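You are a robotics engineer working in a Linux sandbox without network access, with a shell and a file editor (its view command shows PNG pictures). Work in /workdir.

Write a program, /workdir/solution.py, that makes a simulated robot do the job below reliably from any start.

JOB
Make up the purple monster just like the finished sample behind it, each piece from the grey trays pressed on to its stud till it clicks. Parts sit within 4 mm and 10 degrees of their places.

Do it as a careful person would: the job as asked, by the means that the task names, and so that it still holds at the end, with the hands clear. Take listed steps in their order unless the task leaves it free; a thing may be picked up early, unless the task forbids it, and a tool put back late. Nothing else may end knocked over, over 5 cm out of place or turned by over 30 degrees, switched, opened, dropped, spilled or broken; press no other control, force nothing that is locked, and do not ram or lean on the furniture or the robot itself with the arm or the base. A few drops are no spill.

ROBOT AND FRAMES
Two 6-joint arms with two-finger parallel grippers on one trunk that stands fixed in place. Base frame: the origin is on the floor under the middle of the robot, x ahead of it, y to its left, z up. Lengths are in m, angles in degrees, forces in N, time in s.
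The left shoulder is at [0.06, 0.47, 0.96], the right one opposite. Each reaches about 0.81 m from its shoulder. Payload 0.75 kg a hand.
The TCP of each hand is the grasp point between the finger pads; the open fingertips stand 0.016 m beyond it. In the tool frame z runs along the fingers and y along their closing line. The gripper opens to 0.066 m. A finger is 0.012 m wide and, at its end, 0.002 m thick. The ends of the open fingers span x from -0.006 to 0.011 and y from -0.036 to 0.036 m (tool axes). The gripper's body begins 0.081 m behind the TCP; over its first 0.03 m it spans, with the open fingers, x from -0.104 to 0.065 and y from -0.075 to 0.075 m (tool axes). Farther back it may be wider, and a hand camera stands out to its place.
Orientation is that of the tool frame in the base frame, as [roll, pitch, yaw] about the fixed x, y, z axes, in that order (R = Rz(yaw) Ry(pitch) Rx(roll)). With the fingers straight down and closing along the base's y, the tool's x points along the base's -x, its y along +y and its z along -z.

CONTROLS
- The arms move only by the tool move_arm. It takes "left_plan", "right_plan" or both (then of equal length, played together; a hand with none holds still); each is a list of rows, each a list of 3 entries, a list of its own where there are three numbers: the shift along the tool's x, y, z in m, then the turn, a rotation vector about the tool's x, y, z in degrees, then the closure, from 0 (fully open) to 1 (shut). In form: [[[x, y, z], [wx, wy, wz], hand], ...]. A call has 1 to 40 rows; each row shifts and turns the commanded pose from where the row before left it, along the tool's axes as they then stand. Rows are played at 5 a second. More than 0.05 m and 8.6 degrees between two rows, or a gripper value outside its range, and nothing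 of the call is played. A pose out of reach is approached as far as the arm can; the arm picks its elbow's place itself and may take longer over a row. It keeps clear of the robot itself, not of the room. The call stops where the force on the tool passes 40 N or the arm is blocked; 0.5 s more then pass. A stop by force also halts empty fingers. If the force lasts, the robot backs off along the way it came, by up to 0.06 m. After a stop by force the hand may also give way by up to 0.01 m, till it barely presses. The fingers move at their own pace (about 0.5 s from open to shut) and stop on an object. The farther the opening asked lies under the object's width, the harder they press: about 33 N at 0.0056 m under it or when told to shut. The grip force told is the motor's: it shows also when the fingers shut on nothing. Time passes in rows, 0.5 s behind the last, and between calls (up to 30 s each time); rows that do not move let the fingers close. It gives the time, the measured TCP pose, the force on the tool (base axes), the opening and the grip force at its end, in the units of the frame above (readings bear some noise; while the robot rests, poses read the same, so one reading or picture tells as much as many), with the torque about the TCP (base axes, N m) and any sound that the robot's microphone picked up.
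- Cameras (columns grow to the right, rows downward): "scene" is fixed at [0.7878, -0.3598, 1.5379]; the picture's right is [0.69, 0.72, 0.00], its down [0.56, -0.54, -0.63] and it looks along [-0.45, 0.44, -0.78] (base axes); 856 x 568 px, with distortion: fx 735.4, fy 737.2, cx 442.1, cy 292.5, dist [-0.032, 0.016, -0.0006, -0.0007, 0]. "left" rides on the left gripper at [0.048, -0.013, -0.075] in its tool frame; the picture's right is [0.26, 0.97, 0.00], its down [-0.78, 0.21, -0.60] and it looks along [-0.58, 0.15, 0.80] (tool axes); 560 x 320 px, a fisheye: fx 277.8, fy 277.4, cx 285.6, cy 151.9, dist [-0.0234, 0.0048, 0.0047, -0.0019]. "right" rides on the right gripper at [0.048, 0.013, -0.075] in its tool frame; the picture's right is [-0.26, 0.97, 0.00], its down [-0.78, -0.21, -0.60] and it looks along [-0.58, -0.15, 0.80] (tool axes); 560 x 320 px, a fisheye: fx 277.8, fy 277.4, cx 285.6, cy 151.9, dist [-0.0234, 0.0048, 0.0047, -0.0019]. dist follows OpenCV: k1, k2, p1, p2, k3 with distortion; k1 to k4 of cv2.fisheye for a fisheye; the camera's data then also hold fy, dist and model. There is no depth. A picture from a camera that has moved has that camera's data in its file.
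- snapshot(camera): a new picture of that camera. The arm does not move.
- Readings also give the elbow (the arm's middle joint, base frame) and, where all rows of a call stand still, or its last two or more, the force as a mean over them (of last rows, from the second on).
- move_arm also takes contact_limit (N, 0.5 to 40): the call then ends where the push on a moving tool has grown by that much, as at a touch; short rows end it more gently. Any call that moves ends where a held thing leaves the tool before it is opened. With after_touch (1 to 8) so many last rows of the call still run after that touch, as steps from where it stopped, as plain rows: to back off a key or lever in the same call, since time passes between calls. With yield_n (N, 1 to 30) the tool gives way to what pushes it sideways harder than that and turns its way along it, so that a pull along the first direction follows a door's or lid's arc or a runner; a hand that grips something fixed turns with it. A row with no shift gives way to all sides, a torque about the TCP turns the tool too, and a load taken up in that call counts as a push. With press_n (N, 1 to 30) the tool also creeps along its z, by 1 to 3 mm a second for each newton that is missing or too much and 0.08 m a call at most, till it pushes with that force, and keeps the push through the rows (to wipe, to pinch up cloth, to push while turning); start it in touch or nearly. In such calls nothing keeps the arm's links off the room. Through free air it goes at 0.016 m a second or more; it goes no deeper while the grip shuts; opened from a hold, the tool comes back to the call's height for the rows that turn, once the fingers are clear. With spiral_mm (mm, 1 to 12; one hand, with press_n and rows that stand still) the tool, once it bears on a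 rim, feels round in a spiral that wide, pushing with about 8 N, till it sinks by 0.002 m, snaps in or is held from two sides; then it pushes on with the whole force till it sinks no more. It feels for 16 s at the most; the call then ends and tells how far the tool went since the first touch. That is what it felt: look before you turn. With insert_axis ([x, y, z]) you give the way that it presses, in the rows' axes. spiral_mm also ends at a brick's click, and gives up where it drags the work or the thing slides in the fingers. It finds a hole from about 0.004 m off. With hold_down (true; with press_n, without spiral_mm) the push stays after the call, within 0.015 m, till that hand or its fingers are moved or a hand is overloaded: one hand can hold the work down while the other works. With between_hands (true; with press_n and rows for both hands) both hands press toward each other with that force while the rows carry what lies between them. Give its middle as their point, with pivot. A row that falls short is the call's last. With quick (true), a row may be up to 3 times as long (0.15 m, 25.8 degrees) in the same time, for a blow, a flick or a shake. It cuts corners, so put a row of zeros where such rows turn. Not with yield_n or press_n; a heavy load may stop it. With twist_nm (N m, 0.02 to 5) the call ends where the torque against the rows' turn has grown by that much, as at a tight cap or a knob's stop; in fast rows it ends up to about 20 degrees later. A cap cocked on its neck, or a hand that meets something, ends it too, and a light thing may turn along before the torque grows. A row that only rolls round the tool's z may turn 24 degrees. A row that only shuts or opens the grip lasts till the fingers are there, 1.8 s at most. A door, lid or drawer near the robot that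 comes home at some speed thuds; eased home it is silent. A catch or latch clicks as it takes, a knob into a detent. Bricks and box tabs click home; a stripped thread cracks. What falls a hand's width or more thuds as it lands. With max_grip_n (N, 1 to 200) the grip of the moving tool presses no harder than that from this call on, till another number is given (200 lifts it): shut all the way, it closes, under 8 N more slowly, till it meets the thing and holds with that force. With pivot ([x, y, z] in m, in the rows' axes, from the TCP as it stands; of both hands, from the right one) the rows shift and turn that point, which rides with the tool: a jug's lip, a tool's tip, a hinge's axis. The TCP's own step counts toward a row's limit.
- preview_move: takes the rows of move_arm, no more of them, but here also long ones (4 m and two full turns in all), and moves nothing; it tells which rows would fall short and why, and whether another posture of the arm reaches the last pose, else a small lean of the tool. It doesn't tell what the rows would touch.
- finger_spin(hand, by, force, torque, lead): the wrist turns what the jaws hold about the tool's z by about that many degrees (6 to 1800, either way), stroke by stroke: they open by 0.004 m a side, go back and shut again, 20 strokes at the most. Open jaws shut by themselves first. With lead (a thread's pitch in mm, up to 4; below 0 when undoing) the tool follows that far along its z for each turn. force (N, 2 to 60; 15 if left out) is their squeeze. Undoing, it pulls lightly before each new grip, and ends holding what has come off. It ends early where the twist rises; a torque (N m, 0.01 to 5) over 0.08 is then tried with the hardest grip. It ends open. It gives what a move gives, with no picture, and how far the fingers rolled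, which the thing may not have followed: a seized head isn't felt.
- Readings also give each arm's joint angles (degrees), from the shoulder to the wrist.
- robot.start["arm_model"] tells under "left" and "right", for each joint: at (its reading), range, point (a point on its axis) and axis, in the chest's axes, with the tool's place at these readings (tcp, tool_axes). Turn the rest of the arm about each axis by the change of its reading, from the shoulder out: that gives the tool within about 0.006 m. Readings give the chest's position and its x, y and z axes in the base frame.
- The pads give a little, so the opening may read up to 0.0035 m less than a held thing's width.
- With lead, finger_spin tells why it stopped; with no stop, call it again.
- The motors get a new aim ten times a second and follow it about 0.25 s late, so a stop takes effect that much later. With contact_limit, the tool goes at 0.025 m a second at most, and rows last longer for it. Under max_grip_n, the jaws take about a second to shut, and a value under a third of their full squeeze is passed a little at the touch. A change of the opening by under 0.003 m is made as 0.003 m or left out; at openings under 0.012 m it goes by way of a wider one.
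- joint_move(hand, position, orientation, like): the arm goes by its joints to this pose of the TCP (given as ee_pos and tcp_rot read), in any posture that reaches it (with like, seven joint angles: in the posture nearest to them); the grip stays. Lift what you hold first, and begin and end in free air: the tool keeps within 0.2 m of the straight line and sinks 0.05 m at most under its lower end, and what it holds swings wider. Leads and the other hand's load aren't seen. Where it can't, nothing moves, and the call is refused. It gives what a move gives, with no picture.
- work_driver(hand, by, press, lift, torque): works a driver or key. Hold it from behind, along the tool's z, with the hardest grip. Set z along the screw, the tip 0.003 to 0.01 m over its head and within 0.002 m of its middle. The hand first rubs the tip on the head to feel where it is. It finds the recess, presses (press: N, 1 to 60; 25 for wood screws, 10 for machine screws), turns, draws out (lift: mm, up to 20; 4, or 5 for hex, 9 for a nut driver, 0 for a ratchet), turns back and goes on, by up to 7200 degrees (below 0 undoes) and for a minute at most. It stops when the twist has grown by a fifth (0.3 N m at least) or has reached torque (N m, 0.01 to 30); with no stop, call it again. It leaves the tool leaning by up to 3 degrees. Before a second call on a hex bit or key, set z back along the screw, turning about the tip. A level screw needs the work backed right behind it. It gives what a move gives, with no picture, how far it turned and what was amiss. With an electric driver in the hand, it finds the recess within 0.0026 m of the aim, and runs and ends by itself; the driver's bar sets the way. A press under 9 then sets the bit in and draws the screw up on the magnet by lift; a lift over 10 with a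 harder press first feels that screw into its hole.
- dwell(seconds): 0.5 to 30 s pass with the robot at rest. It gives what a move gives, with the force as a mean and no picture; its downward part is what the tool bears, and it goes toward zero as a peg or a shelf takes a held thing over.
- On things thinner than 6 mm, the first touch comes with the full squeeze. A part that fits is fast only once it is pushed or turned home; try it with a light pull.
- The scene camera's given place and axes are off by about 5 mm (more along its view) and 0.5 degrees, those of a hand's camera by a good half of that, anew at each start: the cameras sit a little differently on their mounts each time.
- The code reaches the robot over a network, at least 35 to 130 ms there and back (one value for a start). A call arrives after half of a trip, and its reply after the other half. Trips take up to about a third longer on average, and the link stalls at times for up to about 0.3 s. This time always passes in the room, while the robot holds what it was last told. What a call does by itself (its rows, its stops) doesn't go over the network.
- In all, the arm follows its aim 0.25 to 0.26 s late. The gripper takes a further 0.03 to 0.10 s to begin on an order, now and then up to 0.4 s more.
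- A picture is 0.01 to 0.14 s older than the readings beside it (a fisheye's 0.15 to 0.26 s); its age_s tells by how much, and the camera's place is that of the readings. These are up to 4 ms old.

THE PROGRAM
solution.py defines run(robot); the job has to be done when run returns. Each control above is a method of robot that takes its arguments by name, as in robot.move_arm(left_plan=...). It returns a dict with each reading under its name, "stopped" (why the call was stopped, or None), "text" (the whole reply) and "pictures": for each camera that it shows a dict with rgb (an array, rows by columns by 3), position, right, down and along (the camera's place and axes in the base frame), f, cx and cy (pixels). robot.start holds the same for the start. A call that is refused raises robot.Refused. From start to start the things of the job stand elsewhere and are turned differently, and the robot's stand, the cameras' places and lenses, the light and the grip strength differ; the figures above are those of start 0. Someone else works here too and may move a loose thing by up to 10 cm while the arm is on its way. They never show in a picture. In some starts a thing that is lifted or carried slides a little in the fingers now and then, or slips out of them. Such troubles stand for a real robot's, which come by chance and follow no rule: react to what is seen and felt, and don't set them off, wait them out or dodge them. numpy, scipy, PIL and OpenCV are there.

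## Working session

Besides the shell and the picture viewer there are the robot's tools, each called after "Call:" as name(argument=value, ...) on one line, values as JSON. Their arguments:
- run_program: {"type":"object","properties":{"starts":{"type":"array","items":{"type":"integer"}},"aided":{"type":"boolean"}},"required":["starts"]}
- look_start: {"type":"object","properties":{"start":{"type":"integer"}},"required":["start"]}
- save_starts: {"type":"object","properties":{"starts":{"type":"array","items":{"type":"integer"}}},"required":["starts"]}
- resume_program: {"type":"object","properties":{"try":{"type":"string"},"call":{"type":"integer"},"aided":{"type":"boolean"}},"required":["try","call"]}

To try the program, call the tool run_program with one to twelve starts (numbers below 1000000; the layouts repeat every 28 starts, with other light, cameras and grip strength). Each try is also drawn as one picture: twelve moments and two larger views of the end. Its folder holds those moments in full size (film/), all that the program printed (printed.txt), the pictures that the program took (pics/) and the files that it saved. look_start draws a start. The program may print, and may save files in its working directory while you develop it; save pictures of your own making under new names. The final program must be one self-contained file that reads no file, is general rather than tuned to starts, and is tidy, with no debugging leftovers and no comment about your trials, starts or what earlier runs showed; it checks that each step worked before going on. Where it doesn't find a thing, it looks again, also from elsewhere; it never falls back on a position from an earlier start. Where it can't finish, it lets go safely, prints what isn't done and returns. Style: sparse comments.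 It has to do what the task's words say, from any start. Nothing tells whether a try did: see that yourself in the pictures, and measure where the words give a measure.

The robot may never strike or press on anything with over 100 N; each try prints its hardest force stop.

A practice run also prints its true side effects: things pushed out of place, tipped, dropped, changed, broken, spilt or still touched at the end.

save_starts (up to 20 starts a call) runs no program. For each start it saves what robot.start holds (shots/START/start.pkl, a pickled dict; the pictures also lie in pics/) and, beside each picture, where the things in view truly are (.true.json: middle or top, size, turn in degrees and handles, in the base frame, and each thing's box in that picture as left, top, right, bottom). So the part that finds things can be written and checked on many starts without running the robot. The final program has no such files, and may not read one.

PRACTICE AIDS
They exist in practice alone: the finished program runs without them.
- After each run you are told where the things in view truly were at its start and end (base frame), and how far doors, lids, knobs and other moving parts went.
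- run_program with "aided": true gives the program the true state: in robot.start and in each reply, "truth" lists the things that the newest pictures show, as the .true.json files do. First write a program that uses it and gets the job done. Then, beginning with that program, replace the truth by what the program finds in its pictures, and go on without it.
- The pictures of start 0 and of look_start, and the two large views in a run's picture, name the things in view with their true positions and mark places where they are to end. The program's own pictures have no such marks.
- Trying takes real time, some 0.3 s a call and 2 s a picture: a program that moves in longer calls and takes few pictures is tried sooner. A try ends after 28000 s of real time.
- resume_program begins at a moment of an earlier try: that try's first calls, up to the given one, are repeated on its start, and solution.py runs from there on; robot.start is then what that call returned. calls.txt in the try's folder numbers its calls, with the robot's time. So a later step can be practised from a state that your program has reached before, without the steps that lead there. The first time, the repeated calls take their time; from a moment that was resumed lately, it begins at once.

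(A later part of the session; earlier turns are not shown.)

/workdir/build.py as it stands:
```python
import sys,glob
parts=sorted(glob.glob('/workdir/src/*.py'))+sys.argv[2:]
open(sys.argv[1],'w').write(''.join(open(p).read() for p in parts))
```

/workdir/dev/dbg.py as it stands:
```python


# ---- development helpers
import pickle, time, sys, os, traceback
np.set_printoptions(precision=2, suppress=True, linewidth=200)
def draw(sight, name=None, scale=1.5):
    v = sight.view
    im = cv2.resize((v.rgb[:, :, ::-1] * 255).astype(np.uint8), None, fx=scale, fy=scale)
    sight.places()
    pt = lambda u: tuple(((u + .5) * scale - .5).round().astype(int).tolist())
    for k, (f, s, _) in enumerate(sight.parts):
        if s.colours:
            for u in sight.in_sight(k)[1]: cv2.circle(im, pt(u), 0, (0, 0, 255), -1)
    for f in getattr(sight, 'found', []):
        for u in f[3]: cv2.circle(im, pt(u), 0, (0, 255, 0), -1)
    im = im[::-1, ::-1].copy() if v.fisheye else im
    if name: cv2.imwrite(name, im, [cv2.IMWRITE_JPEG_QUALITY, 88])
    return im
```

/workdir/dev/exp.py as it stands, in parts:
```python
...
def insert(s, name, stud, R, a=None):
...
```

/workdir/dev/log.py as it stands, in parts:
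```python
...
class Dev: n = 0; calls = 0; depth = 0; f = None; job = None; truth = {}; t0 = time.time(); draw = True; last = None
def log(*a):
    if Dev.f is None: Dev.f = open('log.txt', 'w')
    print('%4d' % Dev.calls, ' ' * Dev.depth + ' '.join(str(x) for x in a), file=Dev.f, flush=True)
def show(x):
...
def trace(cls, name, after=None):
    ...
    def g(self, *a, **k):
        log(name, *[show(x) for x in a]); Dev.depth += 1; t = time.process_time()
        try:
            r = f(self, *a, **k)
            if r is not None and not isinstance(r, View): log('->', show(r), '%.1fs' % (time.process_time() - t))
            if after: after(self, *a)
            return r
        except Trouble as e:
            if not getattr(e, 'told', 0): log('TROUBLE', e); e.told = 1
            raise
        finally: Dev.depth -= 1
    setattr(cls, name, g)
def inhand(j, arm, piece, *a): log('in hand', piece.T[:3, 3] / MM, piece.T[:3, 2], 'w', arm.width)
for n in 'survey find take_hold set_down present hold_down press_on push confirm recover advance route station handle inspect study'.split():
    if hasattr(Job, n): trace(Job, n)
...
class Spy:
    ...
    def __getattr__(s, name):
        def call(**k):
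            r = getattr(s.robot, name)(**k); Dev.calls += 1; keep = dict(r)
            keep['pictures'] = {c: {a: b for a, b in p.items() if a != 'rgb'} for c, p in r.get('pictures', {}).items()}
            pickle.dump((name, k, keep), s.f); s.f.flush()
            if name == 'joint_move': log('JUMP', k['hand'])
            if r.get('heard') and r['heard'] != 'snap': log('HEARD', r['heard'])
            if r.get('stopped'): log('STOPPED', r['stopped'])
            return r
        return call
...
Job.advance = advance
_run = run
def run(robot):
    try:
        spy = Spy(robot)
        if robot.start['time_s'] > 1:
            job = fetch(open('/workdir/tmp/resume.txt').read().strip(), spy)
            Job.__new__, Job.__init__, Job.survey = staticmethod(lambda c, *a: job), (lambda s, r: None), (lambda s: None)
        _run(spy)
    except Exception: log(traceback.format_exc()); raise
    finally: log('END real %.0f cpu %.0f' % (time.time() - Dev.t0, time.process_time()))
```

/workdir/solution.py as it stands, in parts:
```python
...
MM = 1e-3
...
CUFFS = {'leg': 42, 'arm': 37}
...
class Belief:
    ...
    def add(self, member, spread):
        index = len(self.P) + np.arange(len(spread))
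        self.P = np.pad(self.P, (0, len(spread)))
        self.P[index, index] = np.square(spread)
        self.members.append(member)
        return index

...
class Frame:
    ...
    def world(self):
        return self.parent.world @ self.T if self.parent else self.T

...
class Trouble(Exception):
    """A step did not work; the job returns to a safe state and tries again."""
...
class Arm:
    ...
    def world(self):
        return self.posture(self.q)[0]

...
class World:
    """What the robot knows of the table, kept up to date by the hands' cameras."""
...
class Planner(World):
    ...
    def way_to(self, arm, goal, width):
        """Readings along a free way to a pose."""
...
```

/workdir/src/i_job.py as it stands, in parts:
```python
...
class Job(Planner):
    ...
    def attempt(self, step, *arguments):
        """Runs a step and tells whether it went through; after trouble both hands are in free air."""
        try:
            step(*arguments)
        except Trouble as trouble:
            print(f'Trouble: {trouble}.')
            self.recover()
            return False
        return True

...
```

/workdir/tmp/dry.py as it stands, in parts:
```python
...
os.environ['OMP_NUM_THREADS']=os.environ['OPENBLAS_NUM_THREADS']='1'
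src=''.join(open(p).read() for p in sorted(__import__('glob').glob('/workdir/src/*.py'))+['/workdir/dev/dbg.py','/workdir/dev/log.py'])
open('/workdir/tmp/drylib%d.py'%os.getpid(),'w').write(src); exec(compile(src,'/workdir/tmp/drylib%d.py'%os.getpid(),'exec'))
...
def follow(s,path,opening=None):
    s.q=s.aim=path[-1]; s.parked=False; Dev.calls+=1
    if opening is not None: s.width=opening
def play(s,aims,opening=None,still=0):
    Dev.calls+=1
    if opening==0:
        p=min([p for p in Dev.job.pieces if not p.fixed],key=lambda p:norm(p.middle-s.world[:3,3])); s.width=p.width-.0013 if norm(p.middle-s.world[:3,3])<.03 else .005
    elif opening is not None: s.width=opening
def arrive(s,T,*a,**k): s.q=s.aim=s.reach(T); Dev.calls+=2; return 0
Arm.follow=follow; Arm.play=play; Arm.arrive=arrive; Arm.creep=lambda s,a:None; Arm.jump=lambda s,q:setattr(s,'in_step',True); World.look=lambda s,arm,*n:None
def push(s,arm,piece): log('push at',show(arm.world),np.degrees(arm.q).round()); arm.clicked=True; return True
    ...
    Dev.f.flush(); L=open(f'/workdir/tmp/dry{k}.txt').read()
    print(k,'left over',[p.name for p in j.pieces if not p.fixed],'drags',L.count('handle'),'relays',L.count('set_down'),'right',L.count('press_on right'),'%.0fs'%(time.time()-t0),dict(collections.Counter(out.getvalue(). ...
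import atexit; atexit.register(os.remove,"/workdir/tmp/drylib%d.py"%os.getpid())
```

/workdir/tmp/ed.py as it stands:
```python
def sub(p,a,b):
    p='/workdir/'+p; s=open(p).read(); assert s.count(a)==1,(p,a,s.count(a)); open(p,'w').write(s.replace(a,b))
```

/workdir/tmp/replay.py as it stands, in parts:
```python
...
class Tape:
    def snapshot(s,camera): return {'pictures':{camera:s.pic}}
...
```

```bash
cd /workdir && cat > dev/drop.py <<'EOF'


# drops every piece once on its way, to try the recovery
Dev.dropped = set()
_travel = Job.travel
def truth_of(job, piece, tag):
    r = job.left.robot.snapshot(camera='scene')
    key = piece.name if piece.kind in CUFFS else 'belly button' if piece.kind == 'button' else 'monster ' + piece.kind
    for t in r.get('truth', []):
        if key in t['name'] and t['centre'][2] < .83: log(tag, t['name'], t['centre'], t['yaw'], t['tilt'])
def travel(self, arm, goal, opening=None):
    piece = arm.load
    if isinstance(piece, Piece) and piece.name not in Dev.dropped and arm.in_step:
        Dev.dropped.add(piece.name)
        path = self.way_to(arm, goal, arm.width)
        arm.follow(path[:max(2, int(len(path) * (.15, .4, .7, 1)[len(Dev.dropped) % 4]))])
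        log('DROP', piece.name, show(arm.world))
        arm.play([], arm.width + .008, still=4); arm.play([], 0, still=4)
        truth_of(self, piece, 'FELL')
        raise Trouble('the held thing left the tool')
    return _travel(self, arm, goal, opening)
Job.travel = travel
_pick = Job.pick
def pick(self, arm, piece, grasp):
    if piece.tumbled: log('BELIEF', piece.name, piece.middle / MM, piece.world[:3, 2])
    return _pick(self, arm, piece, grasp)
Job.pick = pick
EOF
python - <<'EOF'
import sys; sys.path.insert(0,'/workdir/tmp')
from ed import sub
sub('src/i_job.py',"""        except Trouble as trouble:
            print(f'Trouble: {trouble}.')""","""        except Exception as trouble:
            print(f'Trouble: {trouble}.')""")
sub('dev/log.py',"""            if not getattr(e, 'told', 0): log('TROUBLE', e); e.told = 1
            raise
""","""            if not getattr(e, 'told', 0): log('TROUBLE', e); e.told = 1
            raise
        except Exception as e:
            if not getattr(e, 'told', 0): log('Traceback', traceback.format_exc()); e.told = 1
            raise
""")
sub('dev/log.py',"if r.get('stopped'): log('STOPPED', r['stopped'])","if r.get('stopped'): log('STOPPED', r['stopped'])\n            if name == 'snapshot' and k['camera'] == 'scene': Dev.scene = r")
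sub('dev/log.py',"def draw_dummy","def draw_dummy") if 0 else None
sub('dev/log.py',"_run = run\n","""import builtins
def print(*a, **k):
    if 'file' in k or not str(a[0]).startswith('Trouble'): builtins.print(*a, **k)
_run = run
""")
EOF
cd tmp && (timeout 550 python dry.py 11 0 3 & timeout 550 python dry.py 1 5 7; wait); cd .. && python build.py solution.py dev/dbg.py dev/log.py dev/drop.py
```

```text
1 left over ['yellow-handed arm', 'red-handed arm', 'red-footed leg', 'yellow-footed leg', 'first horn', 'second horn', 'first ear', 'second ear', 'blue button', 'orange button', 'nose', 'big eye', 'first small eye', 'second small eye'] drags 4 relays 0 right 0 139s {}
11 left over ['yellow-handed arm', 'red-handed arm', 'red-footed leg', 'yellow-footed leg', 'first horn', 'second horn', 'first ear', 'second ear', 'blue button', 'orange button', 'nose', 'big eye', 'first small eye', 'second small eye'] drags 4 relays 0 right 0 174s {}
5 left over ['yellow-handed arm', 'red-handed arm', 'red-footed leg', 'yellow-footed leg', 'first horn', 'second horn', 'first ear', 'second ear', 'blue button', 'orange button', 'nose', 'big eye', 'first small eye', 'second small eye'] drags 4 relays 0 right 0 166s {}
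0 left over ['yellow-handed arm', 'red-handed arm', 'red-footed leg', 'yellow-footed leg', 'first horn', 'second horn', 'first ear', 'second ear', 'blue button', 'orange button', 'nose', 'big eye', 'first small eye', 'second small eye'] drags 4 relays 0 right 0 165s {}
7 left over ['yellow-handed arm', 'red-handed arm', 'red-footed leg', 'yellow-footed leg', 'first horn', 'second horn', 'first ear', 'second ear', 'blue button', 'orange button', 'nose', 'big eye', 'first small eye', 'second small eye'] drags 4 relays 0 right 0 144s {}
3 left over ['yellow-handed arm', 'red-handed arm', 'red-footed leg', 'yellow-footed leg', 'first horn', 'second horn', 'first ear', 'second ear', 'blue button', 'orange button', 'nose', 'big eye', 'first small eye', 'second small eye'] drags 4 relays 0 right 0 184s {}
```

```bash
cd /workdir/tmp && grep -A12 -m1 Traceback dry3.txt | tail -8; cp ../old/sol_022.py ../solution.py
```

```text
    ~~~~~~~~~~~~~~~~~~^^^^^^^^^^^^^^^^^^
  File "/workdir/tmp/drylib5398.py", line 1311, in check_posture
    if self.spot(arm, view, piece, piece.middle, 0.008) and piece.world[:3, 2] @ axis < 0.7:
       ~~~~~~~~~^^^^^^^^^^^^^^^^^^^^^^^^^^^^^^^^^^^^^^^
  File "/workdir/tmp/drylib5398.py", line 1293, in spot
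    point = sight.locate(thing, np.r_[centre[:2], floor + thing.height(thing.postures[0])], reach, penalty)[2]
            ~~~~~~~~~~~~^^^^^^^^^^^^^^^^^^^^^^^^^^^^^^^^^^^^^^^^^^^^^^^^^^^^^^^^^^^^^^^^^^^^^^^^^^^^^^^^^^^
  File "/workdir/tmp/drylib5398.py", line 2109, in locate
```

```bash
cd /workdir/tmp && python - <<'EOF'
from ed import sub
sub('tmp/dry.py',"World.look=lambda s,arm,*n:None","World.look=World.check_posture=lambda s,arm,*n:None")
sub('tmp/dry.py',"dict(collections.Counter(out.getvalue().splitlines()))","dict(collections.Counter(l.split(None,1)[1].strip()[:60] for l in L.splitlines() if 'TROUBLE' in l or 'Traceback' in l))")
EOF
(timeout 550 python dry.py 11 0 3 & timeout 550 python dry.py 1 5 7; wait); cd .. && python build.py solution.py dev/dbg.py dev/log.py dev/drop.py
```

```text
1 left over [] drags 5 relays 3 right 0 26s {}
11 left over [] drags 6 relays 8 right 0 47s {}
5 left over [] drags 4 relays 2 right 5 58s {}
0 left over [] drags 4 relays 5 right 2 56s {}
7 left over [] drags 4 relays 5 right 0 35s {}
3 left over [] drags 4 relays 1 right 1 44s {}
```

Call:
run_program(starts=[13,14,15], aided=true)

```text
start 13: the program ran to its end; ended at 4266 s after 1861 calls; force stops 0; side effects: none; picture: runs/023_start13/film.png
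truly, at the start (base frame, m): monster body middle [0.437, 0.288, 0.771], turned 75.0 degrees; monster big eye middle [0.452, -0.096, 0.766], turned -87.0 degrees; monster nose middle [0.449, -0.041, 0.762], turned -87.0 degrees; monster small eye middle [0.364, 0.07, 0.765], turned -87.0 degrees; monster belly button middle [0.366, 0.016, 0.76], turned -87.0 degrees; monster horn middle [0.447, 0.658, 0.765], turned 88.0 degrees; monster ear middle [0.444, 0.074, 0.766], turned -87.0 degrees; monster yellow-handed arm middle [0.37, 0.521, 0.764], turned -88.0 degrees; monster red-footed leg middle [0.367, 0.686, 0.767], turned -88.0 degrees; monster small eye middle [0.369, -0.039, 0.765], turned -87.0 degrees; monster belly button middle [0.372, -0.094, 0.76], turned -87.0 degrees; monster horn middle [0.45, 0.563, 0.765], turned 88.0 degrees; monster ear middle [0.446, 0.014, 0.766], turned -87.0 degrees; monster red-handed arm middle [0.366, 0.631, 0.764], turned -88.0 degrees; monster yellow-footed leg middle [0.37, 0.576, 0.767], turned -88.0 degrees; face tray middle [0.408, -0.013, 0.755], turned -87.0 degrees
truly, at the end (base frame, m): monster body middle [0.386, 0.23, 0.771], turned -90.0 degrees; monster big eye middle [0.427, 0.229, 0.808], turned -38.0 degrees; monster nose middle [0.42, 0.66, 0.762], turned -47.0 degrees; monster small eye middle [0.442, 0.528, 0.764], turned 27.0 degrees; monster belly button middle [0.344, 0.249, 0.801], turned -85.0 degrees; monster horn middle [0.479, 0.254, 0.771], turned -90.0 degrees; monster ear middle [0.49, 0.273, 0.763], turned 20.0 degrees; monster yellow-handed arm middle [0.371, 0.317, 0.771], turned 0.0 degrees; monster red-footed leg middle [0.284, 0.255, 0.771], turned 90.0 degrees; monster small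 eye middle [0.405, 0.098, 0.763], turned -140.0 degrees; monster belly button middle [0.344, 0.211, 0.801], turned -19.0 degrees; monster horn middle [0.478, 0.204, 0.771], turned -90.0 degrees; monster ear middle [0.364, 0.087, 0.763], turned 6.0 degrees; monster red-handed arm middle [0.37, 0.142, 0.771], turned 180.0 degrees; monster yellow-footed leg middle [0.284, 0.205, 0.771], turned 90.0 degrees; limb tray middle [0.4, 0.603, 0.755], turned -88.0 degrees
truly, parts that move: ink pad lid turns from 0 (shut) to 178 (open) degrees: -0 at the start, -0 to -0 on the way, -0 at the end; counter reset button slides from 0 (shut) to 4 (open) mm: -0 at the start, -0 to -0 on the way, -0 at the end; row counter button slides from 0 (shut) to 4 (open) mm: -0 at the start, -0 to -0 on the way, -0 at the end; knitting mill crank turns from 0 (shut) to 360 (open) degrees: 0 at the start, 0 to 0 on the way, 0 at the end
Not done: first ear, second ear, nose, first small eye, second small eye

start 14: the program ran to its end; ended at 3645 s after 1749 calls; force stops 1, the hardest at 40 N; side effects: none; picture: runs/023_start14/film.png
truly, at the start (base frame, m): monster body middle [0.585, 0.194, 0.771], turned -5.0 degrees; monster big eye middle [0.473, -0.251, 0.766], turned -88.0 degrees; monster nose middle [0.471, -0.196, 0.762], turned -88.0 degrees; monster small eye middle [0.387, -0.084, 0.765], turned -88.0 degrees; monster belly button middle [0.389, -0.139, 0.76], turned -88.0 degrees; monster horn middle [0.512, 0.57, 0.765], turned 96.0 degrees; monster ear middle [0.467, -0.081, 0.766], turned -88.0 degrees; monster yellow-handed arm middle [0.454, 0.424, 0.764], turned -80.0 degrees; monster red-footed leg middle [0.428, 0.587, 0.767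], turned -80.0 degrees; monster small eye middle [0.391, -0.194, 0.765], turned -88.0 degrees; monster belly button middle [0.393, -0.249, 0.76], turned -88.0 degrees; monster horn middle [0.528, 0.476, 0.765], turned 96.0 degrees; monster ear middle [0.469, -0.141, 0.766], turned -88.0 degrees; monster red-handed arm middle [0.436, 0.532, 0.764], turned -80.0 degrees; monster yellow-footed leg middle [0.447, 0.478, 0.767], turned -80.0 degrees; face tray middle [0.43, -0.167, 0.755], turned -88.0 degrees
truly, at the end (base frame, m): monster body middle [0.387, 0.143, 0.771], turned -102.0 degrees; monster big eye middle [0.427, 0.135, 0.808], turned -132.0 degrees; monster nose middle [0.447, 0.433, 0.762], turned 129.0 degrees; monster small eye middle [0.537, 0.028, 0.758], turned -95.0 degrees; monster belly button middle [0.349, 0.17, 0.801], turned -117.0 degrees; monster horn middle [0.472, 0.099, 0.771], turned 78.0 degrees; monster ear middle [0.407, 0.065, 0.771], turned -12.0 degrees; monster yellow-handed arm middle [0.389, 0.232, 0.771], turned -12.0 degrees; monster red-footed leg middle [0.292, 0.189, 0.771], turned 78.0 degrees; monster small eye middle [0.423, 0.17, 0.807], turned -113.0 degrees; monster belly button middle [0.342, 0.133, 0.801], turned -67.0 degrees; monster horn middle [0.482, 0.148, 0.771], turned 78.0 degrees; monster ear middle [0.411, -0.028, 0.762], turned -85.0 degrees; monster red-handed arm middle [0.353, 0.061, 0.771], turned 168.0 degrees; monster yellow-footed leg middle [0.281, 0.14, 0.771], turned 78.0 degrees; limb tray middle [0.471, 0.507, 0.755], turned -80.0 degrees
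truly, parts that move: knitting mill crank turns from 0 (shut) to 360 (open) degrees: 0 at the start, 0 to 0 on the way, 0 at the end; counter reset button slides from 0 (shut) to 4 (open) mm: -0 at the start, -0 to -0 on the way, -0 at the end; row counter button slides from 0 (shut) to 4 (open) mm: -0 at the start, -0 to -0 on the way, -0 at the end
Not done: first ear, nose, second small eye

start 15: the program ran to its end; ended at 11107 s after 4530 calls; force stops 0; side effects: monster left horn on the floor; monster left ear on the floor; picture: runs/023_start15/film.png
truly, at the start (base frame, m): monster body middle [0.425, 0.207, 0.771], turned 124.0 degrees; monster big eye middle [0.436, -0.126, 0.766], turned -87.0 degrees; monster nose middle [0.433, -0.072, 0.762], turned -87.0 degrees; monster small eye middle [0.347, 0.039, 0.765], turned -87.0 degrees; monster belly button middle [0.35, -0.016, 0.76], turned -87.0 degrees; monster horn middle [0.438, 0.603, 0.765], turned 84.0 degrees; monster ear middle [0.427, 0.043, 0.766], turned -87.0 degrees; monster yellow-handed arm middle [0.352, 0.471, 0.764], turned -92.0 degrees; monster red-footed leg middle [0.359, 0.636, 0.767], turned -92.0 degrees; monster small eye middle [0.353, -0.071, 0.765], turned -87.0 degrees; monster belly button middle [0.356, -0.126, 0.76], turned -87.0 degrees; monster horn middle [0.434, 0.508, 0.765], turned 84.0 degrees; monster ear middle [0.43, -0.017, 0.766], turned -87.0 degrees; monster red-handed arm middle [0.355, 0.581, 0.764], turned -92.0 degrees; monster yellow-footed leg middle [0.355, 0.526, 0.767], turned -92.0 degrees; face tray middle [0.392, -0.044, 0.755], turned -87.0 degrees
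truly, at the end (base frame, m): monster body middle [0.287, 0.228, 0.771], turned 162.0 degrees; monster big eye middle [0.274, 0.189, 0.808], turned -75.0 degrees; monster nose middle [0.359, 0.001, 0.762], turned -179.0 degrees; monster small eye middle [0.31, 0.189, 0.807], turned -65.0 degrees; monster belly button middle [0.319, 0.262, 0.801], turned -171.0 degrees; monster horn middle [0.16, 0.34, 0.011], turned -20.0 degrees; monster ear middle [0.183, 0.179, 0.012], turned 88.0 degrees; monster yellow-handed arm middle [0.376, 0.215, 0.771], turned -108.0 degrees; monster red-footed leg middle [0.359, 0.636, 0.767], turned -92.0 degrees; monster small eye middle [0.265, 0.212, 0.8], turned 54.0 degrees; monster belly button middle [0.282, 0.274, 0.801], turned -44.0 degrees; monster horn middle [0.435, 0.511, 0.765], turned 86.0 degrees; monster ear middle [0.415, 0.585, 0.766], turned 90.0 degrees; monster red-handed arm middle [0.209, 0.271, 0.771], turned 72.0 degrees; monster yellow-footed leg middle [0.355, 0.526, 0.767], turned -92.0 degrees; limb tray middle [0.384, 0.55, 0.755], turned -92.0 degrees
truly, parts that move: counter reset button slides from 0 (shut) to 4 (open) mm: -0 at the start, -0 to -0 on the way, -0 at the end; row counter button slides from 0 (shut) to 4 (open) mm: -0 at the start, -0 to -0 on the way, -0 at the end; knitting mill crank turns from 0 (shut) to 360 (open) degrees: 0 at the start, 0 to 0 on the way, 0 at the end; needle ring turns from 0 (shut) to 360 (open) degrees: 0 at the start, 0 to 0 on the way, 0 at the end
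Not done: red-footed leg, yellow-footed leg, first horn, second horn, first ear, second ear, nose, second small eye
```

```bash
cd /workdir; ls; ls src dev tmp old runs 2>/dev/null | head -150; wc -l src/*.py dev/*.py
```

```text
build.py
dev
old
pics
runs
shots
solution.py
src
start0
tmp
dev:
__pycache__
base.py
cal0.py
dbg.py
drop.py
e1.py
e2.py
e3.py
e4.py
e5.py
e6.py
e7.py
e8.py
e9.py
exp.py
log.py
vis.py

old:
sol_022.py
src1
src2

runs:
002_start1
004_start0
005_start0
006_start0
007_start0
008_start3
009_start3
010_start3
011_start3
012_start3
013_start3
014_start3
015_start3
016_start3
017_start1
018_start0
018_start1
018_start2
018_start3
018_start4
018_start5
018_start6
018_start7
018_start8
018_start9
019_start3
020_start3
021_start0
021_start1
021_start11
021_start12
021_start2
021_start5
022_start1
022_start10
022_start11
022_start12
022_start4
022_start5
022_start6
022_start7
022_start8
022_start9
023_start13
023_start14
023_start15
rep

src:
a_geometry.py
b_vision.py
c_belief.py
d_arm.py
e_things.py
f_sight.py
g_world.py
h_plan.py
i_job.py

tmp:
a.txt
a1.py
a2.py
a3.py
a4.py
ba.py
bodyba.py
c1.pkl
c2.pkl
camerr.py
col.py
crop.py
dry.py
dry0.txt
dry1.txt
dry10.txt
dry11.txt
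dry12.txt
dry13.txt
dry14.txt
dry15.txt
dry16.txt
dry17.txt
dry18.txt
dry19.txt
dry2.txt
dry20.txt
dry21.txt
dry22.txt
dry23.txt
dry24.txt
dry25.txt
dry26.txt
dry27.txt
dry3.txt
dry4.txt
dry5.txt
dry6.txt
dry7.txt
dry8.txt
dry9.txt
dryA.log
dryB.log
ed.py
fing.py
fs.py
j1.py
j2.py
j3.py
j4.py
k1.py
l1.py
lay.py
lay0.pkl
lay1.pkl
lay10.pkl
lay11.pkl
lay12.pkl
lay13.pkl
lay14.pkl
lay15.pkl
lay16.pkl
lay17.pkl
lay18.pkl
lay19.pkl
   279 src/a_geometry.py
   140 src/b_vision.py
   110 src/c_belief.py
   243 src/d_arm.py
   214 src/e_things.py
   194 src/f_sight.py
   149 src/g_world.py
   350 src/h_plan.py
   365 src/i_job.py
    89 dev/base.py
    11 dev/cal0.py
    18 dev/dbg.py
    27 dev/drop.py
    19 dev/e1.py
    32 dev/e2.py
    38 dev/e3.py
     8 dev/e4.py
    22 dev/e5.py
    32 dev/e6.py
    20 dev/e7.py
    24 dev/e8.py
    37 dev/e9.py
    73 dev/exp.py
   115 dev/log.py
    77 dev/vis.py
  2686 total
```

```bash
cd /workdir; cat src/a_geometry.py src/b_vision.py
```

```text
"""Builds the purple monster from the pieces in the grey trays."""
from contextlib import suppress
from functools import cached_property, partial
from itertools import combinations, product
from operator import itemgetter

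import cv2
import numpy as np
from scipy.ndimage import maximum_filter1d
from scipy.spatial import ConvexHull
from scipy.spatial.distance import cdist
from scipy.spatial.transform import Rotation

MM = 1e-3
DEG = np.pi / 180
EX, EY, EZ = np.eye(3)
DOWN = np.diag([-1.0, 1.0, -1.0])
TABLE_Z = 0.75
TRAY_Z = 0.754


# ---------------------------------------------------------------- geometry

def norm(v):
    return np.linalg.norm(v, axis=-1)


def unit(v):
    return v / (norm(v)[..., None] + 1e-12)


def turn(vector):
    return cv2.Rodrigues(np.asarray(vector, float))[0]


def turn_of(R):
    return Rotation.from_matrix(R[:3, :3]).as_rotvec()


def pose(R=np.eye(3), p=(0, 0, 0)):
    T = np.eye(4)
    T[:3, :3], T[:3, 3] = R, p
    return T


def inverse(T):
    return pose(T[:3, :3].T, -T[:3, :3].T @ T[:3, 3])


def apply(T, X):
    return np.asarray(X) @ T[:3, :3].T + T[:3, 3]


def shifted(T, offset):
    return pose(T[:3, :3], T[:3, 3] + offset)


def adjoint(T):
    A = np.zeros((6, 6))
    A[:3, :3] = A[3:, 3:] = T[:3, :3]
    A[3:, :3] = np.cross(T[:3, 3], T[:3, :3].T).T
    return A


def axes_along(z):
    """A rotation whose z axis is z and whose y axis is level."""
    y = unit(np.cross(EZ, z)) if abs(z[2]) < 0.999 else EY
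    x = unit(np.cross(y, z))
    return np.c_[x, np.cross(z, x), z]


def lean(direction, tilt):
    """The hand with its fingers tilted from straight down toward a direction, which its camera looks along too."""
    return turn(EZ * direction) @ turn(-EY * tilt) @ DOWN


def heading(v):
    return np.arctan2(v[1], v[0])


def level(angle):
    return np.array([np.cos(angle), np.sin(angle), 0])


def wrap(angle):
    return (angle + np.pi) % (2 * np.pi) - np.pi


def swing(axis, a, b):
    """The angle about an axis that takes a toward b."""
    return np.arctan2(np.linalg.det([axis, a, b]), a @ b - (axis @ a) * (axis @ b))


def aligned(R, own, wanted):
    """The rotation nearest to R that turns its own direction into the wanted one."""
    normal = unit(np.cross(R @ own, wanted) + 1e-9 * R[:, 1])
    return turn(normal * swing(normal, R @ own, wanted)) @ R


def between(A, B, share):
    R = turn(turn_of(B[:3, :3] @ A[:3, :3].T) * share) @ A[:3, :3]
    return pose(R, A[:3, 3] + (B[:3, 3] - A[:3, 3]) * share)


def apart(A, B):
    return norm(A[:3, 3] - B[:3, 3]), norm(turn_of(A[:3, :3].T @ B[:3, :3]))


def stepped(A, B, length, angle):
    """Poses from A to B in steps of no more than this length and angle; A is left out."""
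    count = int(np.max(np.divide(apart(A, B), (length, angle)))) + 1
    return [between(A, B, (k + 1) / count) for k in range(count)]


def spheres(points, radius):
    return np.c_[np.reshape(points, (-1, 3)), np.broadcast_to(radius, len(points))]


def moved(T, balls):
    return np.hstack([apply(T, balls[:, :3]), balls[:, 3:]])


def gap_between(balls, others):
    return (cdist(balls[:, :3], others[:, :3]) - balls[:, 3:] - others[:, 3]).min(initial=1.0)


def revolve(profile, n):
    """Points of a body turned about z; the profile lists (z, radius) in mm."""
    z, r = np.array(profile, float).T * MM
    a = np.arange(n) * 2 * np.pi / n
    return np.c_[np.outer(r, np.cos(a)).ravel(), np.outer(r, np.sin(a)).ravel(), np.repeat(z, n)]


def corners(xs, ys, zs):
    return np.array([(x, y, z) for x in xs for y in ys for z in zs]) * MM


class Solid:
    """A convex part, in the frame of its owner; one with a facing is a small mark, seen only from that side."""

    def __init__(self, points, colours=(), rough=None, noise=0.5, facing=None, fuzz=0.0):
        self.points, self.colours, self.noise, self.facing, self.fuzz = points, tuple(colours), noise, facing, fuzz
        self.planes = np.unique(ConvexHull(points if rough is None else rough).equations.round(6), axis=0)
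        self.centre = (points.min(0) + points.max(0)) / 2
        self.radius = norm(points - self.centre).max()

    def hides(self, eye, X, margin, beyond=False):
        """Which of the sight lines from eye to the points X pass through this part."""
        hidden = np.zeros(len(X), bool)
        near = norm(np.cross(unit(X - eye), self.centre - eye)) < self.radius + margin
        if near.any():
            slope = (X[near] - eye) @ self.planes[:, :3].T + 1e-12
            t = (margin - self.planes[:, :3] @ eye - self.planes[:, 3]) / slope
            enter = np.where(slope < 0, t, 0).max(1)
            hidden[near] = enter < np.minimum(np.where(slope > 0, t, 9).min(1), 9 if beyond else 1)
        return hidden

    def faces(self, toward):
        return self.facing is None or toward @ self.facing > (-0.1 if self.colours == ('black',) else 0.2)

    def outside(self, X):
        return (self.planes[:, :3] @ X.reshape(-1, 3).T + self.planes[:, 3:]).max(0).reshape(X.shape[:-1])

    @cached_property
    def balls(self):
        """Small spheres strewn over a part with few corners."""
        X = np.concatenate([np.linspace(a, b, 8) for a, b in combinations(self.points, 2)])
        return spheres(X[np.unique((X / 0.012).round(), axis=0, return_index=True)[1]], 4 * MM)


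# ---------------------------------------------------------------- shapes

# Outlines of the pieces in mm, from the socket to the far end.
PROFILES = {
    'leg': [(.3, 7.9), (.4, 10.6), (2.3, 12.6), (5, 13.3), (48, 13.2), (51.7, 13.5), (55, 12.2), (57.8, 9.8),
            (59.5, 6.6), (60.3, 3.3), (60.7, .3)],
    'arm': [(.3, 5.9), (.5, 8), (1.9, 9.6), (4, 10.3), (47, 10.6), (49.7, 10), (52.1, 8.8), (54.1, 7.1),
            (55.3, 4.8), (56, 2.4), (56.5, .3)],
    'horn': [(0, 6), (1.1, 8.2), (4, 9.9), (8, 10.5), (16, 10.3), (24.2, 8.7), (32.1, 5.5), (38.8, 1.9), (40.9, .4)],
    'ear': [(.2, 5.9), (1, 8.2), (3, 11), (7.8, 12.4), (13, 12.6), (16.5, 11.8), (19.7, 10.4), (22.4, 8.4),
            (24.3, 5.7), (25.4, 2.9), (26, .3)],
    'big eye': [(.3, 5.7), (2.5, 8.5), (5.2, 10.8), (8.5, 12.7), (12.3, 13), (15.8, 11.6), (18.7, 9.4),
                (21.3, 6.9), (23, 3.6), (23.5, .3)],
    'small eye': [(.3, 5.3), (4.7, 7.7), (6.9, 9.3), (9.7, 10.1), (12.5, 9.9), (15.1, 8.9), (17.2, 7.1),
                  (19, 5.1), (20.1, 2.7), (20.5, .3)],
    'nose': [(.4, 5.1), (3.4, 7.6), (5.5, 8.5), (7.9, 8.8), (10.3, 8.5), (12.5, 7.7), (14.5, 6.4), (15.8, 4.4),
             (16.7, 2.3), (17, .3)],
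    'button': [(0, 8.5), (1.5, 9.5), (10.5, 9.8), (12, 8.5)],
}

CUFFS = {'leg': 42, 'arm': 37}
PUPILS = {'big eye': (22, 3.6), 'small eye': (19.6, 3.4)}
RING = (-0.3, 6.7)

# The sample: each piece's kind and colours, and its stud on the body (mm; y toward the head, z up).
DESIGN = {
    'yellow-handed arm': ('arm', ('purple', 'yellow'), (-58.7, -16.9, 20.7), -EX),
    'red-handed arm': ('arm', ('purple', 'red'), (58.7, -16.9, 20.7), EX),
    'red-footed leg': ('leg', ('teal', 'red'), (-25, -71.8, 20.7), -EY),
    'yellow-footed leg': ('leg', ('teal', 'yellow'), (25, -71.8, 20.7), -EY),
    'first horn': ('horn', ('yellow',), (-25.1, 71.8, 20.7), EY),
    'second horn': ('horn', ('yellow',), (25.1, 71.8, 20.7), EY),
    'first ear': ('ear', ('green',), (-58.7, 35.5, 20.7), -EX),
    'second ear': ('ear', ('green',), (58.7, 35.5, 20.7), EX),
    'blue button': ('button', ('blue',), (-19.05, -42.6, 45), EZ),
    'orange button': ('button', ('orange',), (19.05, -42.6, 45), EZ),
    'nose': ('nose', ('pink',), (0, 5.6, 45), EZ),
    'big eye': ('big eye', ('white',), (0, 40.8, 45), EZ),
    'first small eye': ('small eye', ('white',), (-34.1, 29.6, 44.6), EZ),
    'second small eye': ('small eye', ('white',), (34.1, 29.6, 44.6), EZ),
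}
PIN_LENGTH = 7.2 * MM


def stud_pose(name):
    return pose(axes_along(DESIGN[name][3]), np.array(DESIGN[name][2]) * MM)


def cushion(around, rings):
    def power(x, e):
        return np.sign(x) * np.abs(x) ** e

    def spread(a, e):
        return np.arctan2(power(np.sin(a), e), power(np.cos(a), e))

    u, w = np.meshgrid(spread(np.arange(around) * 2 * np.pi / around, 2.2),
                       spread(np.linspace(-1.55, 1.55, rings), 1.4))
    ring = power(np.cos(w.ravel()), 0.48)
    return np.c_[57.26 * ring * power(np.cos(u.ravel()), 0.17), 71.53 * ring * power(np.sin(u.ravel()), 0.17),
                 20.69 + 22.16 * power(np.sin(w.ravel()), 0.48)] * MM


def turned(profile, colours, T=np.eye(4), **options):
    return Solid(apply(T, revolve(profile, 32)), colours, apply(T, revolve(profile, 10)), **options)


def stud_solids(name):
    T = stud_pose(name)
    return [turned(profile, ['not purple'], T, noise=0.4, facing=T[:3, 2])
            for profile in ([(-1.2, 6.7), (0, 6.4)], [(0, 2.77), (5.9, 2.77), (7.2, 1.57)])]


def piece_solid(kind, colours, T=np.eye(4)):
    return turned(PROFILES[kind], colours, T, noise=0.8 if kind in PUPILS else 0.5)


def limb_halves(kind, colours, T=np.eye(4)):
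    profile = PROFILES[kind]
    cuff = [(CUFFS[kind], np.interp(CUFFS[kind], *np.array(profile).T))]
    return [turned([p for p in profile if p < cuff[0]] + cuff, colours[:1], T),
            turned(cuff + [p for p in profile if p > cuff[0]], colours[1:], T)]


def piece_marks(kind):
    marks = [turned([(RING[0], RING[1]), (RING[0] + 0.6, RING[1])], ['white'], noise=0.6, facing=-EZ)]
    if kind in PUPILS:
        z, r = PUPILS[kind]
        marks.append(turned([(z + r * np.sin(a), r * np.cos(a)) for a in np.linspace(-0.6, 1.5, 7)], ['black'], facing=EZ))
    return marks


def finger_solids(side):
    """One finger with its carriage, measured from the middle of its pad's face."""
    blade = np.r_[corners((-2, 7.85), (.1, 2.4), [16.9]), corners((-23.7, 20.7), (6, 27.8), [-45])]
    carriage = corners((-28, 22), (4, 50), (-42, -85))
    return [Solid(blade * [1, side, 1], ['dark'], noise=0.4), Solid(carriage * [1, side, 1])]


def tray_solid():
    bend = [np.sign(level(a)) * [118, 78, 0] + 12 * level(a) for a in (np.arange(24) + 0.5) * 15 * DEG]
    return Solid(np.r_[np.array(bend) + 10 * EZ, np.array(bend) * [0.985, 0.98, 1]] * MM, ['grey'], noise=2.0)


CUSHION = Solid(cushion(64, 21), ['purple'], cushion(24, 9), noise=1.0, fuzz=0.55 * MM)
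FINGERTIP = corners((-2, 7.85), [0], [16.9])
FINGERS = {side: finger_solids(side) for side in (-1, 1)}
HOUSING = [Solid(corners((-30, 30), (-75, 75), (-78, -135))),
           Solid(np.r_[corners((-104, 65), (-40, 40), [-72]), corners((-150, 65), (-40, 40), (-110, -170))]),
           Solid(corners((-45, 45), (-45, 45), (-130, -260)))]


# ---------------------------------------------------------------- pictures

# hue, hue tolerance, least saturation
HUES = {'purple': (269, 24, .36), 'teal': (177, 18, .45), 'yellow': (45, 11, .52), 'red': (1, 12, .48),
        'green': (83, 20, .45), 'pink': (335, 14, .40), 'blue': (221, 12, .48), 'orange': (20, 10, .55)}
SEEN = 0.42
NEARBY = np.mgrid[-2:3, -2:3].T
CHROMA = np.array([[1, -1, 0], [.577, .577, -1.155], [.2, .2, .2]], np.float32)


def sample(image, U):
    U = U.astype(np.float32)
    return cv2.remap(image, U[..., 0], U[..., 1], cv2.INTER_LINEAR, borderMode=cv2.BORDER_REPLICATE)


def told_pose(picture):
    axes = np.c_[picture['right'], picture['down'], picture['along']]
    return pose(Rotation.from_matrix(axes).as_matrix(), picture['position'])


class View:
    """One picture with its lens; points are in the camera's frame."""

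    def __init__(self, picture):
        self.fisheye = picture.get('model') == 'fisheye'
        self.focus = np.array([picture['f'], picture.get('fy', picture['f'])])
        self.middle = np.array([picture['cx'], picture['cy']])
        self.dist = np.array(picture.get('dist', np.zeros(5)), float)
        self.rgb = cv2.GaussianBlur(picture['rgb'].astype(np.float32) / 255, (0, 0), 0.6)
        self.hsv = cv2.split(cv2.cvtColor(self.rgb, cv2.COLOR_RGB2HSV))
        self.size = np.array(self.rgb.shape[1::-1])
        self.masks = {}

    def swell(self, angle):
        return 1 + sum(k * angle ** (2 * i + 2) for i, k in enumerate(self.dist[:4]))

    def project(self, Y):
        if self.fisheye:
            r = norm(Y[..., :2]) + 1e-12
            angle = np.minimum(np.arctan2(r, Y[..., 2]), 1.35)
            return self.middle + self.focus * Y[..., :2] * (angle * self.swell(angle) / r)[..., None]
        x = Y[..., :2] / np.maximum(Y[..., 2:], 1e-3)
        r2 = np.minimum((x * x).sum(-1), 1)[..., None]
        skew = self.dist[[3, 2]]
        x = x * (1 + self.dist[0] * r2 + self.dist[1] * r2 ** 2 + 2 * (x @ skew)[..., None]) + r2 * skew
        return self.middle + self.focus * x

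    def rays(self, U):
        x = (np.atleast_2d(U) - self.middle) / self.focus
        if self.fisheye:
            angle = r = norm(x) + 1e-12
            for _ in range(5):
                angle = r / self.swell(angle)
            return np.c_[x * (np.sin(angle) / r)[:, None], np.cos(angle)]
        return unit(np.c_[cv2.undistortPoints(x[:, None], np.eye(3), self.dist)[:, 0], np.ones(len(x))])

    def within(self, U, border=5):
        return ((U > border) & (U < self.size - 1 - border)).all(-1)

    def mask(self, *colours):
        """Where the colours are; for white, pale and black a measure in which a step of 1 is a clear edge."""
        if colours not in self.masks:
            hue, saturation, value = self.hsv
            if len(colours) > 1:
                m = np.max([self.mask(c) for c in colours], 0)
            elif colours[0] == 'not purple':
                m = 1 - self.mask('purple')
            elif colours[0] == 'dark':
                m = (value < 0.5) & (saturation < 0.35)
            elif colours[0] == 'white':
                m = np.log(np.maximum(value * (1 - 1.7 * saturation), 0) + 0.12) / 0.45
            elif colours[0] == 'pale':
                red, _, blue = cv2.split(self.rgb + 0.03)
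                m = np.where((saturation < 0.3) & (value > 0.2), np.clip(np.log(blue / red), -0.5, 0.1), -0.5) / 0.2
            elif colours[0] == 'black':
                m = -np.log(value + 0.05) / 0.6
            elif colours[0] == 'grey':
                red, _, blue = cv2.split(self.rgb)
                m = (red < 0.7 * np.percentile(red, 88)) & (red < 1.12 * blue) & (saturation < 0.5)
            else:
                middle, tolerance, least = HUES[colours[0]]
                m = (np.abs((hue - middle + 180) % 360 - 180) < tolerance) & (saturation > least) & (value > 0.14)
            self.masks[colours] = m.astype(np.float32)
        return self.masks[colours]

    def fields(self, colours):
        """The masks that may show an edge of these colours: white in the shade is only paler than the table."""
        return [self.mask(*colours)] + ([self.mask('pale')] if colours == ('white',) else [])

    def outline(self, solid, T):
        """Points of the solid on its outline, their pixels and the outward normals there."""
        Y = apply(T, solid.points)
        flat = Y @ axes_along(unit(apply(T, solid.centre)))
        if flat[:, 2].min() < 0.005:
            return np.zeros((0, 3)), np.zeros((0, 2)), np.zeros((0, 2))
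        ring = cv2.convexHull((1000 * flat[:, :2] / flat[:, 2:]).astype(np.float32), returnPoints=False)[:, 0]
        ring = np.r_[ring, ring[0]]
        run = np.r_[0, np.cumsum(norm(np.diff(unit(Y[ring]), axis=0)))]
        count = int(np.clip(run[-1] * self.focus[0] / 2, 12, 240))
        at = np.arange(count) * run[-1] / count
        X = np.stack([np.interp(at, run, solid.points[ring, k]) for k in range(3)], 1)
        U = self.project(apply(T, X))
        N = unit(np.roll(U, -1, 0) - np.roll(U, 1, 0))[:, ::-1] * [1, -1]
        return X, U, N * np.sign(((U - U.mean(0)) * N).sum())

    def strips(self, image, U, N, steps):
        P = U[:, None] + N[:, None] * steps[:, None]
        along = (N[:, ::-1] * [-1, 1])[:, None]
        return (sample(image, P - along) + sample(image, P) + sample(image, P + along)) / 3

    def edges(self, colours, U, N, reach):
        """Where the colours end along each normal, to a fraction of a pixel, and which of these are clear."""
        steps = np.arange(-reach - 4, reach + 4.1, 0.5)
        total = np.cumsum([self.strips(field, U, N, steps) for field in self.fields(colours)], -1)
        total, j = np.pad(total, ((0, 0), (0, 0), (1, 0))), np.arange(8, len(steps) - 8)
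        score = (2 * total[..., j] - total[..., j - 8] - total[..., j + 8]).max(0) / 8
        best = np.argmax(score / np.maximum(score.max(1), 1)[:, None] - 0.15 * (steps[j] / reach) ** 2, 1)
        E = U + N * (steps[j][best] - 0.25)[:, None]
        for _ in range(2):
            c = self.strips(self.rgb, E, N, np.arange(-4, 4.1, 0.5))
            if colours[0] not in ('white', 'black', 'grey', 'dark'):
                c = c @ CHROMA.T
            outer = c[:, -4:].mean(1)
            step = c[:, :4].mean(1) - outer
            share = np.einsum('ijk,ik->ij', c[:, 4:-4] - outer[:, None], step) / (norm(step)[:, None] ** 2 + 1e-9)
            E = E + N * (np.clip(share, -0.1, 1.1).sum(1) / 2 - 2.25)[:, None]
        return E, (score[np.arange(len(U)), best] > 0.55) & (norm(step) > 0.06) & self.within(E)

    def planes(self, E, N):
        """Normals of the planes through the lens that touch the outline at E."""
        M = unit(np.cross(self.rays(E), self.rays(E + N[:, ::-1] * [-1, 1])))
        return M * np.sign((M * self.rays(E + N)).sum(1))[:, None]

    def match(self, colours, U, N, shifts, depth):
        """How well an outline parts its colours from the rest, at each shift."""
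        P = U[None] + shifts[:, None]
        step = np.max([sample(field, P - N * depth) - sample(field, P + N * depth) for field in self.fields(colours)], 0)
        return (np.clip(step, -1, 1) * self.within(P, 0)).mean(1)
```

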